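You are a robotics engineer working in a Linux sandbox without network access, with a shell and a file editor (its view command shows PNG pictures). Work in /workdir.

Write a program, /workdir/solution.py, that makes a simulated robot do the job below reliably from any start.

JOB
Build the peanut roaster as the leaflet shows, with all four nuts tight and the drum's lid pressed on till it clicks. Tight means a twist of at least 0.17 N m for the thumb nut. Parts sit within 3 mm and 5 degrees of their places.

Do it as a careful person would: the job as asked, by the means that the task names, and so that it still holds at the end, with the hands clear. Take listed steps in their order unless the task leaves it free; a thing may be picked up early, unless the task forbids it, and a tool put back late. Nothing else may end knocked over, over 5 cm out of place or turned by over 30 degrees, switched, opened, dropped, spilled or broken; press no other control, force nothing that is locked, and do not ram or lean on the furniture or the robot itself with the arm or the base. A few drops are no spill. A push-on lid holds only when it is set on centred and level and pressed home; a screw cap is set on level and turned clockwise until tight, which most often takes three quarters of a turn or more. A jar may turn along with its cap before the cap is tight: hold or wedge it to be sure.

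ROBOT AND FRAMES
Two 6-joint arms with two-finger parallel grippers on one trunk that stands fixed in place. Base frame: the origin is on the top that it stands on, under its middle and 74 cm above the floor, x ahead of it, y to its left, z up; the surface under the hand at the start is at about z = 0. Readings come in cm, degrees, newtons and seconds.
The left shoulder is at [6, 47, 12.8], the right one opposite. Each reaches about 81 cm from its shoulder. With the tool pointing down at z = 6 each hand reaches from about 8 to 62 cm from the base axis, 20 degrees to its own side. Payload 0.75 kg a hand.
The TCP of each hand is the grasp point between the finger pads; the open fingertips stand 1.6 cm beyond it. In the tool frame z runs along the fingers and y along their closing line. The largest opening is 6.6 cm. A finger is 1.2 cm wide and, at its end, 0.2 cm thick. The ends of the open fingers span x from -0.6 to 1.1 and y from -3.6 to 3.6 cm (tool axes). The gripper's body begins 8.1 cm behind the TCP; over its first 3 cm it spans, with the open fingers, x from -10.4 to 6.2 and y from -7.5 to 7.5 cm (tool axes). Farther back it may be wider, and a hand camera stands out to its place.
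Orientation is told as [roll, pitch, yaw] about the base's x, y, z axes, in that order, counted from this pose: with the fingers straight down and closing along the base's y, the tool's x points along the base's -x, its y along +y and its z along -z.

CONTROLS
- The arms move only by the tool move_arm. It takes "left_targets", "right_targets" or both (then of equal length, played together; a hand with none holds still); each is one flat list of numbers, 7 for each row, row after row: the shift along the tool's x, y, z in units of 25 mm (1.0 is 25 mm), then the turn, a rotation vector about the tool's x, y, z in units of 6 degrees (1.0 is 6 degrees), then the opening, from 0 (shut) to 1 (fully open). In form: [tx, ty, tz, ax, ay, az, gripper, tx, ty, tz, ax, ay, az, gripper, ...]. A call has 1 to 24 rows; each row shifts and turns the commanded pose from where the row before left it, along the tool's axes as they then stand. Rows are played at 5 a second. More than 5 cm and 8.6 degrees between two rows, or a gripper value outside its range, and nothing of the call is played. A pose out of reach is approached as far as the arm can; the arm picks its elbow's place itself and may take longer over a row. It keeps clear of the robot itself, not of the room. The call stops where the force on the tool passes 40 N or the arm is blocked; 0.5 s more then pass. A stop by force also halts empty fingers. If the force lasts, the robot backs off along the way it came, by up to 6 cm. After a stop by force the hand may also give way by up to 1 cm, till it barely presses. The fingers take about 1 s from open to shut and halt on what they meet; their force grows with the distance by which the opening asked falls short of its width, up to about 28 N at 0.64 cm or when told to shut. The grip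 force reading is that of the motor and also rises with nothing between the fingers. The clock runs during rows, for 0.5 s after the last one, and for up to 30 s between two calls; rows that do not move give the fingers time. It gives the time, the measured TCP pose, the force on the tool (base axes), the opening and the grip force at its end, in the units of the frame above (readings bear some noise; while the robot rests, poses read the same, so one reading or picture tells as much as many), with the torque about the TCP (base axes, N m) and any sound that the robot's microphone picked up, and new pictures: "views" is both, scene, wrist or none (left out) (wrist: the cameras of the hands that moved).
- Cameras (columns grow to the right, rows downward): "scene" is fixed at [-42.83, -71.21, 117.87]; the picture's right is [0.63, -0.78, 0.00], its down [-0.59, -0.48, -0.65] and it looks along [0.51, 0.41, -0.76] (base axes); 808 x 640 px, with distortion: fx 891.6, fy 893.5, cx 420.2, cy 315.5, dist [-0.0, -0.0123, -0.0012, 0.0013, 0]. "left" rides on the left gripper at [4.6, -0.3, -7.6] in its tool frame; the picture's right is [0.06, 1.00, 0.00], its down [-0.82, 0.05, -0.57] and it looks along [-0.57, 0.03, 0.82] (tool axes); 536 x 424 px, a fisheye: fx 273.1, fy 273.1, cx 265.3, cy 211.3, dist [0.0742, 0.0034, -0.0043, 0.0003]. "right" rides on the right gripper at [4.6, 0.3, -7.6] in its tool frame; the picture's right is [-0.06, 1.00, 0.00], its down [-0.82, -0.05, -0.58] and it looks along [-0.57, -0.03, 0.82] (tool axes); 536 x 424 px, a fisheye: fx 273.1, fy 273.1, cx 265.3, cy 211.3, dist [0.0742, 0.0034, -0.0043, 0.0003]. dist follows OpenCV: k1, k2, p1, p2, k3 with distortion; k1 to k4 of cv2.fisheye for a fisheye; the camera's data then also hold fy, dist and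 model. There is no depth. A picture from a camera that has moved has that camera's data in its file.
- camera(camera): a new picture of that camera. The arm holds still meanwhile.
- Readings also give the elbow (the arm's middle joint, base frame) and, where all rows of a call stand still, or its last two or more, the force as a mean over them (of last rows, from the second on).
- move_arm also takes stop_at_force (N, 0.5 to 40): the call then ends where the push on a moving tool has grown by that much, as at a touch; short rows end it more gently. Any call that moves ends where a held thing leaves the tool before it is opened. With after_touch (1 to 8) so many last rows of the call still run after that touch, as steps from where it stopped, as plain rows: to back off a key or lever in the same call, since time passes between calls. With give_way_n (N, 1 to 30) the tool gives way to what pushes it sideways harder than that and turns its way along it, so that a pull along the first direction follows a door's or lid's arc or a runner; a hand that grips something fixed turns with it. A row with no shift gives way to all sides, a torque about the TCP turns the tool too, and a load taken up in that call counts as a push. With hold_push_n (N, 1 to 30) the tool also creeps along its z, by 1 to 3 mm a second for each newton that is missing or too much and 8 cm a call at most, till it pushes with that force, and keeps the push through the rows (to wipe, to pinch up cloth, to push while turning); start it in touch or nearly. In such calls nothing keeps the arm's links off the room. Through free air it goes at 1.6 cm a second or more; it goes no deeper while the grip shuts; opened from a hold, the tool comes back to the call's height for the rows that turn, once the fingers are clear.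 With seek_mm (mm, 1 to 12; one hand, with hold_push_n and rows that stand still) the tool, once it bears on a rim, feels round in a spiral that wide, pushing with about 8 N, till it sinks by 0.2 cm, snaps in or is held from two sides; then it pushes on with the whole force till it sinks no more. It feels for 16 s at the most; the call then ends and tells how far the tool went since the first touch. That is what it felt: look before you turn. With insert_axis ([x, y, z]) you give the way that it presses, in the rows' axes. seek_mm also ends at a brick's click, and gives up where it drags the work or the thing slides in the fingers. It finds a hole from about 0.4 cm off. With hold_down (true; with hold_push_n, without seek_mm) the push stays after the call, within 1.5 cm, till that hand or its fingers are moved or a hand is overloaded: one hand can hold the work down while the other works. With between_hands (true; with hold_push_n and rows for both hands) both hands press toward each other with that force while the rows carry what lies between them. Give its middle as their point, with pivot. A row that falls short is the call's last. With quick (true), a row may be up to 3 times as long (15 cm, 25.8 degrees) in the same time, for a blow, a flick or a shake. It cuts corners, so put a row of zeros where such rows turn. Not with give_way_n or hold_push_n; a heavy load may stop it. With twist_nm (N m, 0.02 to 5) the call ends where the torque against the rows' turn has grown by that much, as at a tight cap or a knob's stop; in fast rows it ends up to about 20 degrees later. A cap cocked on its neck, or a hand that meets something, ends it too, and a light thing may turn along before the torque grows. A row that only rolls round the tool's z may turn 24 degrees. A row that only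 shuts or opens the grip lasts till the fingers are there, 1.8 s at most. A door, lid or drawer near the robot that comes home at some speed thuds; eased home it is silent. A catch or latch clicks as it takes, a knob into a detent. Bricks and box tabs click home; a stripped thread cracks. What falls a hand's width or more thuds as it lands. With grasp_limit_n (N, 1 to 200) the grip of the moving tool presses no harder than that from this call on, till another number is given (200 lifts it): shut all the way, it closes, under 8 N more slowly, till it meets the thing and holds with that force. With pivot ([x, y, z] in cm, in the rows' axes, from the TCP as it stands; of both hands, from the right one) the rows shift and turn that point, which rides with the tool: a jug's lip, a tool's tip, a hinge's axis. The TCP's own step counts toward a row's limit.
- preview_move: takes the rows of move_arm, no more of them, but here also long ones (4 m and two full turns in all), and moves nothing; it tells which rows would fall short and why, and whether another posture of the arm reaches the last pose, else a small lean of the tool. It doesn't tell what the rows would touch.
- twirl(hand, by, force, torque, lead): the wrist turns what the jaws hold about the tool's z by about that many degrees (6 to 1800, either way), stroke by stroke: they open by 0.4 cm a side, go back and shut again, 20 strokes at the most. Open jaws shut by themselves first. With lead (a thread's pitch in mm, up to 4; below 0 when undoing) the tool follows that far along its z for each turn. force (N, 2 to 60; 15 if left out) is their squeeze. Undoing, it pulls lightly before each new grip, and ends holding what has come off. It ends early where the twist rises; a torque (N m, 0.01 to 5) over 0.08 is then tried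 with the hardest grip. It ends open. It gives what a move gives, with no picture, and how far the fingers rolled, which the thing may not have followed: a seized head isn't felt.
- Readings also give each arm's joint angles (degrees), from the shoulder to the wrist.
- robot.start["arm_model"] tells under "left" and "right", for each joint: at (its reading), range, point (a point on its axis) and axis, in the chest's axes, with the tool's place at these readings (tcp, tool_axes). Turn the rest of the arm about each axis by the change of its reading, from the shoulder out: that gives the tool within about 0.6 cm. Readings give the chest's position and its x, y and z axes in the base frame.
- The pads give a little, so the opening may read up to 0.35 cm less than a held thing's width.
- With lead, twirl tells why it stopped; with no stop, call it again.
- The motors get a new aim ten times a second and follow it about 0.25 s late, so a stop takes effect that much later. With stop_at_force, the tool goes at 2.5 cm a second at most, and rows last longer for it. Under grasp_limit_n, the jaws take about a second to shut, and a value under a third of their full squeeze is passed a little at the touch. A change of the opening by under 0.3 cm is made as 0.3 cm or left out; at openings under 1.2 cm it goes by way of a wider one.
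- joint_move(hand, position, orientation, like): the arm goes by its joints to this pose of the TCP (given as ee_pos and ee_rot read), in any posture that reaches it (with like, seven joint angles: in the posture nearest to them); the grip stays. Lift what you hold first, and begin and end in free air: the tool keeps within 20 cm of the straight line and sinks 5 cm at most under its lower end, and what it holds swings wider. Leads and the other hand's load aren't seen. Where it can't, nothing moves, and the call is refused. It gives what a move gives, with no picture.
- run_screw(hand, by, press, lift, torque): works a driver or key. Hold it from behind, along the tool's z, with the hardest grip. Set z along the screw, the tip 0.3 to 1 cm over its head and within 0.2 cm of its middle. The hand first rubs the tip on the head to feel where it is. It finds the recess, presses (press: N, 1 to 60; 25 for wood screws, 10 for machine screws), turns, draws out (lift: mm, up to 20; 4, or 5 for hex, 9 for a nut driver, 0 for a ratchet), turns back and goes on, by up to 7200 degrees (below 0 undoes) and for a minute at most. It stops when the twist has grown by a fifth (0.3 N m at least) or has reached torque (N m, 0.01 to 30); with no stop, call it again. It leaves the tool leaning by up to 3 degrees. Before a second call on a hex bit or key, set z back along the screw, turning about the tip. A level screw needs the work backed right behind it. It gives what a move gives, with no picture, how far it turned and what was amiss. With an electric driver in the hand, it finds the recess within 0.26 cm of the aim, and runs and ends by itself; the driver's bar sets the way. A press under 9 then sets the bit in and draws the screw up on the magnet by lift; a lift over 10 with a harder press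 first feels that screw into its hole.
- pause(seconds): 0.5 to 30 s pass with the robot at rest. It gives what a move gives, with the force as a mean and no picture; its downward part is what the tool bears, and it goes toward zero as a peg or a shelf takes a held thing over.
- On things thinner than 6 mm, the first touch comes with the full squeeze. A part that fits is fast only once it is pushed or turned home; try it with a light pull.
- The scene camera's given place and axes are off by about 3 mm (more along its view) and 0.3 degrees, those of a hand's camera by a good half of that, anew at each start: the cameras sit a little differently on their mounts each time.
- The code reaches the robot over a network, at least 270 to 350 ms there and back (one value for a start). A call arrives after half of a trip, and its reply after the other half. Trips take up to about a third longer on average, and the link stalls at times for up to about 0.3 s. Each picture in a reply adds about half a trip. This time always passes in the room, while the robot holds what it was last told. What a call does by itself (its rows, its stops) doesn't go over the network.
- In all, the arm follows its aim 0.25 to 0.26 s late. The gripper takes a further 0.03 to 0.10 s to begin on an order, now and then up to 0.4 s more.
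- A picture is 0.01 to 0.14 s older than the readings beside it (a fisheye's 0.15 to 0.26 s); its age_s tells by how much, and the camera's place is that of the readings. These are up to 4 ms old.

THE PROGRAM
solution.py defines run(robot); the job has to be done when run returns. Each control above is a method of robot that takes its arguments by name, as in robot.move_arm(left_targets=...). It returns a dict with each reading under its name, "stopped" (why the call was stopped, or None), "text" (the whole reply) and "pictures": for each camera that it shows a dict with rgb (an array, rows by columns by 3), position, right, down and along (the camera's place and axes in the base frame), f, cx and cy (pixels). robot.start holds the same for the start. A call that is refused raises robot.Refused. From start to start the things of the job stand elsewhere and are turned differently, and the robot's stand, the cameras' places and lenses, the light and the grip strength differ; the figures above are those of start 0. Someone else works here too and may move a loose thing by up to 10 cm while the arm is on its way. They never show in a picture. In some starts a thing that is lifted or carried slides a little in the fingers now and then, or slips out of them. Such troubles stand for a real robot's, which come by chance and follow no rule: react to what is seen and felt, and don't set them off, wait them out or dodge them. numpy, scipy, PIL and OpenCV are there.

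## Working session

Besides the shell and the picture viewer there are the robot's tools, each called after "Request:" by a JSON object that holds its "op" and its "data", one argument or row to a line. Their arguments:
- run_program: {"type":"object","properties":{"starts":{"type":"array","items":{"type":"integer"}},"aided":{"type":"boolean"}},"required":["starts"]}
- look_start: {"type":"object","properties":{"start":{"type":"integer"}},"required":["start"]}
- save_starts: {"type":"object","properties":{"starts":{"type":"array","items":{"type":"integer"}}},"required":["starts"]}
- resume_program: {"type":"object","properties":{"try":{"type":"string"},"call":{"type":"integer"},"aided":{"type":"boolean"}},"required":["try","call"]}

Start 0 reads:
time: 0.0
left_ee_pos: [39.51, 46.95, 20.34]
left_ee_rot: [0.2, 0.7, -0.2]
left_ft_force: [0.0, -0.5, -1.6]
left_ft_torque: [-0.08, 0.0, -0.02]
left_grip_width: 6.6
left_finger_force: 0.2
left_joint angles: [0.2, -3.8, 0.0, 99.2, -0.2, 85.4, -0.1]
left_elbow: [9.89, 47.01, 43.12]
right_ee_pos: [29.16, -38.61, 33.1]
right_ee_rot: [-0.1, 0.7, 0.1]
right_ft_force: [-0.9, -0.3, 0.5]
right_ft_torque: [-0.03, 0.02, -0.01]
right_grip_width: 6.6
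right_finger_force: 0.0
right_joint angles: [19.8, -17.8, 0.0, 88.6, 0.2, 109.9, 19.7]
right_elbow: [2.71, -48.2, 43.19]
chest position: [0.01, 0.0, 12.81]
chest axes: [[1.0, 0.0004, 0.0], [-0.0004, 1.0, 0.0], [0.0, 0.0, 1.0]]
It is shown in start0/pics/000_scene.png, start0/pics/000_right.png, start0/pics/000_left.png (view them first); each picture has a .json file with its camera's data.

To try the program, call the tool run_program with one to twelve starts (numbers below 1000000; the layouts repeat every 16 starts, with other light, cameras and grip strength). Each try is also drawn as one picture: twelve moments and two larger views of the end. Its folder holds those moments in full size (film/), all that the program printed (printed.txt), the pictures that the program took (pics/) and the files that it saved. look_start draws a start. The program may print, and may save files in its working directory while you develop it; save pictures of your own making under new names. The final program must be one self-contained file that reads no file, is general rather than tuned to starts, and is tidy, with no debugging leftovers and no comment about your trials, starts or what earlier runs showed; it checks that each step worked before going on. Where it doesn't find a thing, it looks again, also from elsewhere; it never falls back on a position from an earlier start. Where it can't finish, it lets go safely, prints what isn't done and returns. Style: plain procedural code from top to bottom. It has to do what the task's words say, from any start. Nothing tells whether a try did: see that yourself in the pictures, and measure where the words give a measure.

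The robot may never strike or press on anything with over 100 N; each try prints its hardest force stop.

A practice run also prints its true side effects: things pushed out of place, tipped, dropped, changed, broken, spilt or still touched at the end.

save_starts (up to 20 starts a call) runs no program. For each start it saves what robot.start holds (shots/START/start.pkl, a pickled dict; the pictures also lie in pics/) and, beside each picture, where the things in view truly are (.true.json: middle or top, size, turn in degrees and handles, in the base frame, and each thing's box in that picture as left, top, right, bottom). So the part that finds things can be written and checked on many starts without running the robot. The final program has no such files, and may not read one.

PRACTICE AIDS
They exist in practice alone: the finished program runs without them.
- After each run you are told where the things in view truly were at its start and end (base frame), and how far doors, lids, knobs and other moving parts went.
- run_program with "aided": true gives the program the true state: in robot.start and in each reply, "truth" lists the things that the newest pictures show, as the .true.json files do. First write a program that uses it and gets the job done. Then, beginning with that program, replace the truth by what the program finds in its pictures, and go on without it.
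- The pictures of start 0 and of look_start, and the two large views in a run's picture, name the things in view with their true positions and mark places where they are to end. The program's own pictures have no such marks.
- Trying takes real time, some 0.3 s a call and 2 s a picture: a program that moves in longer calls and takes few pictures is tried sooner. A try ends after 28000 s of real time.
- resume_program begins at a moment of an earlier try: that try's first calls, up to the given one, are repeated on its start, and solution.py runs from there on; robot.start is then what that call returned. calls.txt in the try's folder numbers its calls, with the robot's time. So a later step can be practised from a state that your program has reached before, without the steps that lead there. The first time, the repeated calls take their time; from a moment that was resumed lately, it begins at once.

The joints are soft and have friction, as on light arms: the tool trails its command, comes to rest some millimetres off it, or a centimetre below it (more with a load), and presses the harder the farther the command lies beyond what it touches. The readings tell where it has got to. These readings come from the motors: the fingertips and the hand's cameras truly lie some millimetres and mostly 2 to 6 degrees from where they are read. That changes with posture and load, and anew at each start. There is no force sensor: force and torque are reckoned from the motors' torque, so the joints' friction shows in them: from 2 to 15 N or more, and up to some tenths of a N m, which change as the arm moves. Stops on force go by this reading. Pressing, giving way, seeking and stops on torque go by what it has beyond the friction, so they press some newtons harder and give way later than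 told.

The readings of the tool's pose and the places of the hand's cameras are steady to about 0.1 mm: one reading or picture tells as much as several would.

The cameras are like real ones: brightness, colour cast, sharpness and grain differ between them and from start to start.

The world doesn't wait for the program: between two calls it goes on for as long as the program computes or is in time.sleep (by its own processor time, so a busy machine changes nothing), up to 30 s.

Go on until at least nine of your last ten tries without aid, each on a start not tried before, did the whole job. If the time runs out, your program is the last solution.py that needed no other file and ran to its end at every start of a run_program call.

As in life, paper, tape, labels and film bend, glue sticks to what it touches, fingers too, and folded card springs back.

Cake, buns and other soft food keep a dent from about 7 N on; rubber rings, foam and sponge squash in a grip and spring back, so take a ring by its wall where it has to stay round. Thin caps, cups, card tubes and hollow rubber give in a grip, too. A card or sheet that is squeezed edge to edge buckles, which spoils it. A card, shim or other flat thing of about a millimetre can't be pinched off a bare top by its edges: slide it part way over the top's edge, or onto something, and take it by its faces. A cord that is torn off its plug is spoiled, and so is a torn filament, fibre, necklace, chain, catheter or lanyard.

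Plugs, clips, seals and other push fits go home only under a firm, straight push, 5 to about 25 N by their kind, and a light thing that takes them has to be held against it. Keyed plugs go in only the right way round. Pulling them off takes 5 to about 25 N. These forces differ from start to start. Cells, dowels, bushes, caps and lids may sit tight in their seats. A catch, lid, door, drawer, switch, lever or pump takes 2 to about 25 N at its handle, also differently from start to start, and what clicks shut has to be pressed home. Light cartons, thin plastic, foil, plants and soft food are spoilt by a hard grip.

```bash
cd /workdir; ls -laR . | head -50; cat start0/pics/*.json; nproc; free -g; python3 -c "import numpy, scipy, cv2, PIL; print(numpy.__version__, scipy.__version__, cv2.__version__, PIL.__version__)"
```

```text
.:
total 16
drwxr-xr-x  4 agent agent 4096 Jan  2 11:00 .
drwxr-xr-x 22 root  root  4096 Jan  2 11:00 ..
drwxr-xr-x  2 agent agent 4096 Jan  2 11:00 pics
drwxr-xr-x  3 agent agent 4096 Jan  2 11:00 start0

./pics:
total 8
drwxr-xr-x 2 agent agent 4096 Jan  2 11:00 .
drwxr-xr-x 4 agent agent 4096 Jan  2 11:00 ..

./start0:
total 12
drwxr-xr-x 3 agent agent 4096 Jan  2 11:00 .
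drwxr-xr-x 4 agent agent 4096 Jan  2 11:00 ..
drwxr-xr-x 2 agent agent 4096 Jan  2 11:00 pics

./start0/pics:
total 1264
drwxr-xr-x 2 agent agent   4096 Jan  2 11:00 .
drwxr-xr-x 3 agent agent   4096 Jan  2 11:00 ..
-rw-r--r-- 1 agent agent    268 Jan  1  1970 000_left.json
-rw-r--r-- 1 agent agent 321497 Jan  1  1970 000_left.png
-rw-r--r-- 1 agent agent    274 Jan  1  1970 000_right.json
-rw-r--r-- 1 agent agent 296145 Jan  1  1970 000_right.png
-rw-r--r-- 1 agent agent    273 Jan  1  1970 000_scene.json
-rw-r--r-- 1 agent agent 649328 Jan  1  1970 000_scene.png
{"position": [34.95, 46.7, 28.08], "right": [-0.0564, 0.9984, 0.0028], "down": [0.824, 0.045, 0.5647], "along": [0.5637, 0.0341, -0.8253], "f": 273.1, "cx": 265.3, "cy": 211.3, "fy": 273.1, "dist": [0.0742, 0.0034, -0.0043, 0.0003], "model": "fisheye", "age_s": 0.215}{"position": [24.57, -38.48, 40.81], "right": [0.0564, 0.9985, -0.0033], "down": [0.8238, -0.0446, 0.5653], "along": [0.5642, -0.0347, -0.8249], "f": 273.1, "cx": 265.3, "cy": 211.3, "fy": 273.1, "dist": [0.0742, 0.0034, -0.0043, 0.0003], "model": "fisheye", "age_s": 0.243}{"position": [-42.83, -71.21, 117.87], "right": [0.6277, -0.7784, 0.0], "down": [-0.59, -0.4758, -0.6523], "along": [0.5078, 0.4095, -0.7579], "f": 891.6, "cx": 420.2, "cy": 315.5, "fy": 893.5, "dist": [-0.0, -0.0123, -0.0012, 0.0013, 0], "model": "radial", "age_s": 0.043}2
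               total        used        free      shared  buff/cache   available
Mem:               3           0           3           0           0           3
Swap:              0           0           0
2.3.5 1.16.1 4.12.0 12.3.0
```

View /workdir/start0/pics/000_scene.png

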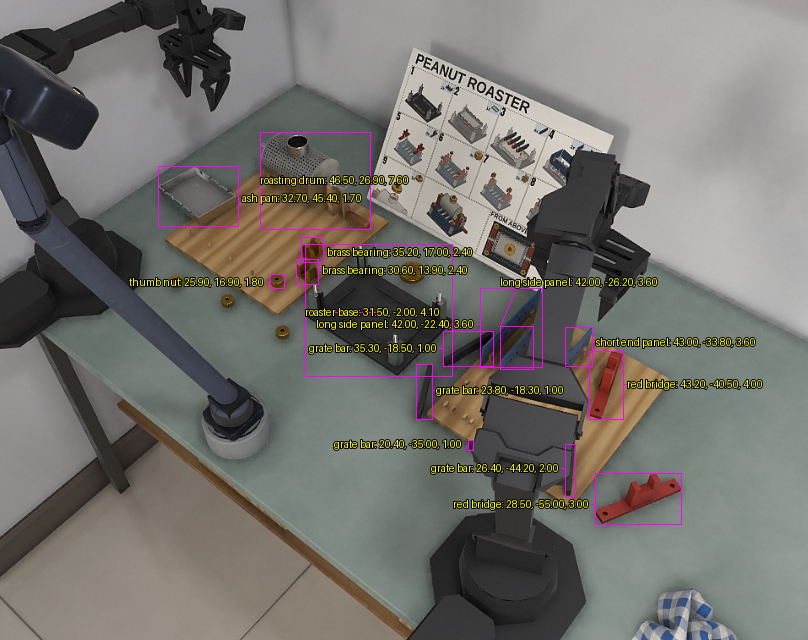

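View /workdir/start0/pics/000_right.png

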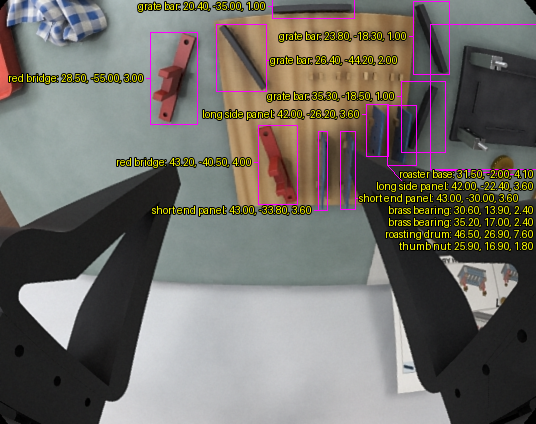

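View /workdir/start0/pics/000_left.png

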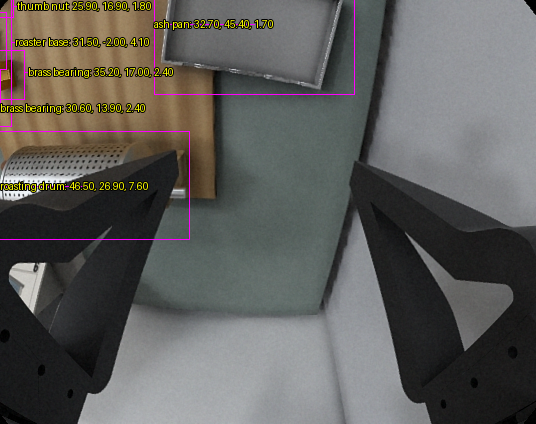

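Request:
{"op": "save_starts", "data": {
  "starts": [0,1,2,3,4,5,6,7,8,9,10,11,12,13,14,15]
}}

```text
shots/0: start.pkl, pics/000_scene.true.json, pics/000_right.true.json, pics/000_left.true.json
shots/1: start.pkl, pics/000_scene.true.json, pics/000_right.true.json, pics/000_left.true.json
shots/2: start.pkl, pics/000_scene.true.json, pics/000_right.true.json, pics/000_left.true.json
shots/3: start.pkl, pics/000_scene.true.json, pics/000_right.true.json, pics/000_left.true.json
shots/4: start.pkl, pics/000_scene.true.json, pics/000_right.true.json, pics/000_left.true.json
shots/5: start.pkl, pics/000_scene.true.json, pics/000_right.true.json, pics/000_left.true.json
shots/6: start.pkl, pics/000_scene.true.json, pics/000_right.true.json, pics/000_left.true.json
shots/7: start.pkl, pics/000_scene.true.json, pics/000_right.true.json, pics/000_left.true.json
shots/8: start.pkl, pics/000_scene.true.json, pics/000_right.true.json, pics/000_left.true.json
shots/9: start.pkl, pics/000_scene.true.json, pics/000_right.true.json, pics/000_left.true.json
shots/10: start.pkl, pics/000_scene.true.json, pics/000_right.true.json, pics/000_left.true.json
shots/11: start.pkl, pics/000_scene.true.json, pics/000_right.true.json, pics/000_left.true.json
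shots/12: start.pkl, pics/000_scene.true.json, pics/000_right.true.json, pics/000_left.true.json
shots/13: start.pkl, pics/000_scene.true.json, pics/000_right.true.json, pics/000_left.true.json
shots/14: start.pkl, pics/000_scene.true.json, pics/000_right.true.json, pics/000_left.true.json
shots/15: start.pkl, pics/000_scene.true.json, pics/000_right.true.json, pics/000_left.true.json
```

Request:
{"op": "look_start", "data": {
  "start": 1
}}

```text
time: 0.0
left_ee_pos: [34.57, 6.8, 23.05]
left_ee_rot: [0.8, 0.6, -0.3]
left_ft_force: [0.3, -0.6, 0.0]
left_ft_torque: [-0.01, -0.02, 0.03]
left_grip_width: 6.61
left_finger_force: 0.0
left_joint angles: [54.6, 31.3, 0.0, 43.9, 0.0, 105.9, 54.2]
left_elbow: [18.0, 30.2, 35.41]
right_ee_pos: [34.99, -22.72, 23.27]
right_ee_rot: [-0.5, 0.6, 0.3]
right_ft_force: [-1.0, 0.3, 1.1]
right_ft_torque: [0.0, -0.03, 0.0]
right_grip_width: 6.61
right_finger_force: 0.0
right_joint angles: [39.9, 4.1, 0.0, 84.1, 0.0, 92.6, 39.6]
right_elbow: [12.2, -41.79, 42.29]
chest position: [-0.01, -0.01, 12.79]
chest axes: [[1.0, 0.0, 0.0], [0.0, 1.0, 0.0], [0.0, 0.0, 1.0]]
pictures: runs/002_start1/pics/000_scene.png, runs/002_start1/pics/000_right.png, runs/002_start1/pics/000_left.png
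```

```bash
cd /workdir; ls shots/0 shots/0/pics runs/*; python3 -c "
import pickle
s=pickle.load(open('shots/0/start.pkl','rb'))
for k,v in s.items():
    if k=='pictures':
        for c,p in v.items(): print(c,{kk:(vv if kk!='rgb' else vv.shape) for kk,vv in p.items()})
    else: print(k,v)
"; cat shots/0/pics/000_scene.true.json; echo; cat shots/0/pics/000_right.true.json; echo;  cat shots/0/pics/000_left.true.json
```

```text
runs/002_start1:
pics

shots/0:
pics
start.pkl

shots/0/pics:
000_left.json
000_left.png
000_left.true.json
000_right.json
000_right.png
000_right.true.json
000_scene.json
000_scene.png
000_scene.true.json
stopped None
text time: 0.0
left_ee_pos: [39.51, 46.95, 20.34]
left_ee_rot: [0.2, 0.7, -0.2]
left_ft_force: [0.0, -0.5, -1.6]
left_ft_torque: [-0.08, 0.0, -0.02]
left_grip_width: 6.6
left_finger_force: 0.2
left_joint angles: [0.2, -3.8, 0.0, 99.2, -0.2, 85.4, -0.1]
left_elbow: [9.89, 47.01, 43.12]
right_ee_pos: [29.16, -38.61, 33.1]
right_ee_rot: [-0.1, 0.7, 0.1]
right_ft_force: [-0.9, -0.3, 0.5]
right_ft_torque: [-0.03, 0.02, -0.01]
right_grip_width: 6.6
right_finger_force: 0.0
right_joint angles: [19.8, -17.8, 0.0, 88.6, 0.2, 109.9, 19.7]
right_elbow: [2.71, -48.2, 43.19]
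chest position: [0.01, 0.0, 12.81]
chest axes: [[1.0, 0.0004, 0.0], [-0.0004, 1.0, 0.0], [0.0, 0.0, 1.0]]
time 0.0
left_ee_pos [39.51, 46.95, 20.34]
left_ee_rot [0.2, 0.7, -0.2]
left_ft_force [0.0, -0.5, -1.6]
left_ft_torque [-0.08, 0.0, -0.02]
left_grip_width 6.6
left_finger_force 0.2
left_joint angles [0.2, -3.8, 0.0, 99.2, -0.2, 85.4, -0.1]
left_elbow [9.89, 47.01, 43.12]
right_ee_pos [29.16, -38.61, 33.1]
right_ee_rot [-0.1, 0.7, 0.1]
right_ft_force [-0.9, -0.3, 0.5]
right_ft_torque [-0.03, 0.02, -0.01]
right_grip_width 6.6
right_finger_force 0.0
right_joint angles [19.8, -17.8, 0.0, 88.6, 0.2, 109.9, 19.7]
right_elbow [2.71, -48.2, 43.19]
chest position [0.01, 0.0, 12.81]
chest axes [[1.0, 0.0004, 0.0], [-0.0004, 1.0, 0.0], [0.0, 0.0, 1.0]]
scene {'position': array([-42.83, -71.21, 117.87]), 'right': array([ 0.6277, -0.7784,  0.    ]), 'down': array([-0.59  , -0.4758, -0.6523]), 'along': array([ 0.5078,  0.4095, -0.7579]), 'f': 891.6, 'cx': 420.2, 'cy': 315.5, 'fy': 893.5, 'dist': array([-0.    , -0.0123, -0.0012,  0.0013,  0.    ]), 'model': 'radial', 'age_s': 0.043, 'rgb': (640, 808, 3)}
right {'position': array([ 24.57, -38.48,  40.81]), 'right': array([ 0.0564,  0.9985, -0.0033]), 'down': array([ 0.8238, -0.0446,  0.5653]), 'along': array([ 0.5642, -0.0347, -0.8249]), 'f': 273.1, 'cx': 265.3, 'cy': 211.3, 'fy': 273.1, 'dist': array([ 0.0742,  0.0034, -0.0043,  0.0003]), 'model': 'fisheye', 'age_s': 0.243, 'rgb': (424, 536, 3)}
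left {'position': array([34.95, 46.7 , 28.08]), 'right': array([-0.0564,  0.9984,  0.0028]), 'down': array([0.824 , 0.045 , 0.5647]), 'along': array([ 0.5637,  0.0341, -0.8253]), 'f': 273.1, 'cx': 265.3, 'cy': 211.3, 'fy': 273.1, 'dist': array([ 0.0742,  0.0034, -0.0043,  0.0003]), 'model': 'fisheye', 'age_s': 0.215, 'rgb': (424, 536, 3)}
arm_model {'left': {'at': [0.18, -3.84, 0.0, 99.22, -0.17, 85.39, -0.11], 'range': [[-175.0, 175.0], [-104.0, 70.0], [0.0, 0.0], [2.0, 178.0], [-175.0, 175.0], [-105.0, 126.0], [-175.0, 175.0]], 'point': [[6.0, 47.0, -4.8], [6.0, 47.0, 0.0], [6.0, 47.0, 0.0], [9.93, 46.99, 30.33], [29.85, 46.93, 28.46], [39.8, 46.9, 27.52], [39.66, 46.93, 17.05]], 'axis': [[0.0, 0.0, -1.0], [0.0031, 1.0, 0.0], [0.0, 0.0, 0.0], [0.0031, 1.0, 0.0], [-0.9956, 0.0031, 0.0938], [0.0034, 1.0, 0.003], [0.0135, -0.0031, 0.9999]], 'slides': [False, False, False, False, False, False, False], 'tcp': [39.54, 46.96, 7.55], 'tool_axes': [[-0.9999, 0.0045, 0.0127], [0.0046, 1.0, 0.003], [-0.0127, 0.0031, -0.9999]]}, 'right': {'at': [19.76, -17.79, 0.0, 88.58, 0.18, 109.92, 19.66], 'range': [[-175.0, 175.0], [-104.0, 70.0], [0.0, 0.0], [2.0, 178.0], [-175.0, 175.0], [-105.0, 126.0], [-175.0, 175.0]], 'point': [[6.0, -47.0, -4.8], [6.0, -47.0, 0.0], [6.0, -47.0, 0.0], [2.71, -48.18, 30.39], [20.48, -41.8, 36.97], [29.37, -38.6, 40.26], [29.24, -38.62, 29.79]], 'axis': [[0.0, 0.0, 1.0], [-0.3381, 0.9411, 0.0], [0.0, 0.0, 0.0], [-0.3381, 0.9411, 0.0], [0.8887, 0.3193, 0.329], [-0.3391, 0.9407, 0.003], [-0.0126, -0.0014, -0.9999]], 'slides': [False, False, False, False, False, False, False], 'tcp': [29.12, -38.63, 20.29], 'tool_axes': [[-0.9999, -0.0021, 0.0118], [-0.0021, 1.0, -0.0013], [-0.0118, -0.0014, -0.9999]]}}
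{"time_s": 0.0, "things": [{"name": "roaster base", "centre": [31.5, -2.0, 4.1], "size": [21.0, 15.0, 8.2], "yaw": -90.0, "tilt": 0, "foot_top_z": [0.0, 8.2], "box": [305, 244, 452, 376]}, {"name": "ash pan", "centre": [32.7, 45.4, 1.7], "size": [14.5, 8.8, 2.0], "yaw": 82.0, "tilt": 5, "foot_top_z": [0.0, 3.4], "box": [158, 166, 238, 226]}, {"name": "grate bar", "centre": [35.3, -18.5, 1.0], "size": [10.0, 0.8, 2.0], "yaw": -14.0, "tilt": 0, "foot_top_z": [0.0, 2.0], "box": [443, 331, 493, 366]}, {"name": "grate bar", "centre": [26.4, -44.2, 2.0], "size": [10.0, 0.8, 2.0], "yaw": 29.0, "tilt": 0, "foot_top_z": [1.0, 3.0], "box": [565, 444, 575, 496]}, {"name": "grate bar", "centre": [23.8, -18.3, 1.0], "size": [10.0, 0.8, 2.0], "yaw": -152.0, "tilt": 0, "foot_top_z": [0.0, 2.0], "box": [416, 364, 432, 419]}, {"name": "grate bar", "centre": [20.4, -35.0, 1.0], "size": [10.0, 0.8, 2.0], "yaw": -90.0, "tilt": 0, "foot_top_z": [0.0, 2.0], "box": [468, 440, 473, 450]}, {"name": "long side panel", "centre": [42.0, -22.4, 3.6], "size": [16.7, 0.3, 5.1], "yaw": 0.0, "tilt": 1, "foot_top_z": [1.0, 6.1], "box": [480, 288, 542, 367]}, {"name": "short end panel", "centre": [43.0, -30.0, 3.6], "size": [10.7, 0.3, 5.1], "yaw": 0.0, "tilt": 1, "foot_top_z": [1.0, 6.1]}, {"name": "red bridge", "centre": [28.5, -55.0, 3.0], "size": [2.0, 13.6, 6.0], "yaw": 62.0, "tilt": 0, "foot_top_z": [0.0, 6.0], "box": [595, 473, 681, 524]}, {"name": "brass bearing", "centre": [30.6, 13.9, 2.4], "size": [2.2, 3.2, 2.8], "yaw": -4.0, "tilt": 0, "foot_top_z": [1.0, 3.8], "box": [296, 259, 318, 284]}, {"name": "long side panel", "centre": [42.0, -26.2, 3.6], "size": [16.7, 0.3, 5.1], "yaw": 0.0, "tilt": 1, "foot_top_z": [1.0, 6.1], "box": [500, 326, 533, 369]}, {"name": "short end panel", "centre": [43.0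, -33.8, 3.6], "size": [10.7, 0.3, 5.1], "yaw": 0.0, "tilt": 1, "foot_top_z": [1.0, 6.1], "box": [565, 327, 592, 366]}, {"name": "red bridge", "centre": [43.2, -40.5, 4.0], "size": [2.0, 13.6, 6.0], "yaw": 106.0, "tilt": 0, "foot_top_z": [1.0, 7.0], "box": [589, 351, 623, 419]}, {"name": "brass bearing", "centre": [35.2, 17.0, 2.4], "size": [2.2, 3.2, 2.8], "yaw": -90.0, "tilt": 0, "foot_top_z": [1.0, 3.8], "box": [301, 237, 323, 262]}, {"name": "roasting drum", "centre": [46.5, 26.9, 7.6], "size": [27.4, 8.6, 12.4], "yaw": -90.0, "tilt": 0, "foot_top_z": [1.4, 13.8], "box": [260, 132, 370, 229]}, {"name": "thumb nut", "centre": [25.9, 16.9, 1.8], "size": [2.4, 2.4, 1.5], "yaw": 33.0, "tilt": 0, "foot_top_z": [1.0, 2.5], "box": [270, 274, 284, 288]}]}
{"time_s": 0.0, "things": [{"name": "roaster base", "centre": [31.5, -2.0, 4.1], "size": [21.0, 15.0, 8.2], "yaw": -90.0, "tilt": 0, "foot_top_z": [0.0, 8.2], "box": [430, 24, 602, 169]}, {"name": "ash pan", "centre": [32.7, 45.4, 1.7], "size": [14.5, 8.8, 2.0], "yaw": 82.0, "tilt": 5, "foot_top_z": [0.0, 3.4]}, {"name": "grate bar", "centre": [35.3, -18.5, 1.0], "size": [10.0, 0.8, 2.0], "yaw": -14.0, "tilt": 0, "foot_top_z": [0.0, 2.0], "box": [401, 81, 445, 152]}, {"name": "grate bar", "centre": [26.4, -44.2, 2.0], "size": [10.0, 0.8, 2.0], "yaw": 29.0, "tilt": 0, "foot_top_z": [1.0, 3.0], "box": [216, 24, 266, 91]}, {"name": "grate bar", "centre": [23.8, -18.3, 1.0], "size": [10.0, 0.8, 2.0], "yaw": -152.0, "tilt": 0, "foot_top_z": [0.0, 2.0], "box": [413, 1, 449, 74]}, {"name": "grate bar", "centre": [20.4, -35.0, 1.0], "size": [10.0, 0.8, 2.0], "yaw": -90.0, "tilt": 0, "foot_top_z": [0.0, 2.0], "box": [272, -1, 354, 18]}, {"name": "long side panel", "centre": [42.0, -22.4, 3.6], "size": [16.7, 0.3, 5.1], "yaw": 0.0, "tilt":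 1, "foot_top_z": [1.0, 6.1], "box": [387, 105, 416, 165]}, {"name": "short end panel", "centre": [43.0, -30.0, 3.6], "size": [10.7, 0.3, 5.1], "yaw": 0.0, "tilt": 1, "foot_top_z": [1.0, 6.1], "box": [340, 131, 355, 209]}, {"name": "red bridge", "centre": [28.5, -55.0, 3.0], "size": [2.0, 13.6, 6.0], "yaw": 62.0, "tilt": 0, "foot_top_z": [0.0, 6.0], "box": [150, 32, 197, 124]}, {"name": "brass bearing", "centre": [30.6, 13.9, 2.4], "size": [2.2, 3.2, 2.8], "yaw": -4.0, "tilt": 0, "foot_top_z": [1.0, 3.8], "box": [564, 99, 593, 123]}, {"name": "long side panel", "centre": [42.0, -26.2, 3.6], "size": [16.7, 0.3, 5.1], "yaw": 0.0, "tilt": 1, "foot_top_z": [1.0, 6.1], "box": [366, 104, 388, 156]}, {"name": "short end panel", "centre": [43.0, -33.8, 3.6], "size": [10.7, 0.3, 5.1], "yaw": 0.0, "tilt": 1, "foot_top_z": [1.0, 6.1], "box": [318, 131, 327, 210]}, {"name": "red bridge", "centre": [43.2, -40.5, 4.0], "size": [2.0, 13.6, 6.0], "yaw": 106.0, "tilt": 0, "foot_top_z": [1.0, 7.0], "box": [258, 125, 297, 204]}, {"name": "brass bearing", "centre": [35.2, 17.0, 2.4], "size": [2.2, 3.2, 2.8], "yaw": -90.0, "tilt": 0, "foot_top_z": [1.0, 3.8], "box": [567, 122, 594, 150]}, {"name": "roasting drum", "centre": [46.5, 26.9, 7.6], "size": [27.4, 8.6, 12.4], "yaw": -90.0, "tilt": 0, "foot_top_z": [1.4, 13.8], "box": [546, 175, 604, 227]}, {"name": "thumb nut", "centre": [25.9, 16.9, 1.8], "size": [2.4, 2.4, 1.5], "yaw": 33.0, "tilt": 0, "foot_top_z": [1.0, 2.5], "box": [585, 81, 591, 94]}]}
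{"time_s": 0.0, "things": [{"name": "roaster base", "centre": [31.5, -2.0, 4.1], "size": [21.0, 15.0, 8.2], "yaw": -90.0, "tilt": 0, "foot_top_z": [0.0, 8.2], "box": [-67, -8, 11, 126]}, {"name": "ash pan", "centre": [32.7, 45.4, 1.7], "size": [14.5, 8.8, 2.0], "yaw": 82.0, "tilt": 5, "foot_top_z": [0.0, 3.4], "box": [154, -41, 354, 94]}, {"name": "grate bar", "centre": [35.3, -18.5, 1.0], "size": [10.0, 0.8, 2.0], "yaw": -14.0, "tilt": 0, "foot_top_z": [0.0, 2.0]}, {"name": "grate bar", "centre": [26.4, -44.2, 2.0], "size": [10.0, 0.8, 2.0], "yaw": 29.0, "tilt": 0, "foot_top_z": [1.0, 3.0]}, {"name": "grate bar", "centre": [23.8, -18.3, 1.0], "size": [10.0, 0.8, 2.0], "yaw": -152.0, "tilt": 0, "foot_top_z": [0.0, 2.0]}, {"name": "grate bar", "centre": [20.4, -35.0, 1.0], "size": [10.0, 0.8, 2.0], "yaw": -90.0, "tilt": 0, "foot_top_z": [0.0, 2.0]}, {"name": "long side panel", "centre": [42.0, -22.4, 3.6], "size": [16.7, 0.3, 5.1], "yaw": 0.0, "tilt": 1, "foot_top_z": [1.0, 6.1]}, {"name": "short end panel", "centre": [43.0, -30.0, 3.6], "size": [10.7, 0.3, 5.1], "yaw": 0.0, "tilt": 1, "foot_top_z": [1.0, 6.1]}, {"name": "red bridge", "centre": [28.5, -55.0, 3.0], "size": [2.0, 13.6, 6.0], "yaw": 62.0, "tilt": 0, "foot_top_z": [0.0, 6.0]}, {"name": "brass bearing", "centre": [30.6, 13.9, 2.4], "size": [2.2, 3.2, 2.8], "yaw": -4.0, "tilt": 0, "foot_top_z": [1.0, 3.8], "box": [-51, 12, 6, 69]}, {"name": "long side panel", "centre": [42.0, -26.2, 3.6], "size": [16.7, 0.3, 5.1], "yaw": 0.0, "tilt": 1, "foot_top_z": [1.0, 6.1]}, {"name": "short end panel", "centre": [43.0, -33.8, 3.6], "size": [10.7, 0.3, 5.1], "yaw": 0.0, "tilt": 1, "foot_top_z": [1.0, 6.1]}, {"name": "red bridge", "centre": [43.2, -40.5, 4.0], "size": [2.0, 13.6, 6.0], "yaw": 106.0, "tilt": 0, "foot_top_z":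 [1.0, 7.0]}, {"name": "brass bearing", "centre": [35.2, 17.0, 2.4], "size": [2.2, 3.2, 2.8], "yaw": -90.0, "tilt": 0, "foot_top_z": [1.0, 3.8], "box": [-26, 50, 24, 99]}, {"name": "roasting drum", "centre": [46.5, 26.9, 7.6], "size": [27.4, 8.6, 12.4], "yaw": -90.0, "tilt": 0, "foot_top_z": [1.4, 13.8], "box": [-8, 131, 189, 239]}, {"name": "thumb nut", "centre": [25.9, 16.9, 1.8], "size": [2.4, 2.4, 1.5], "yaw": 33.0, "tilt": 0, "foot_top_z": [1.0, 2.5], "box": [-28, -29, 13, 17]}]}
```

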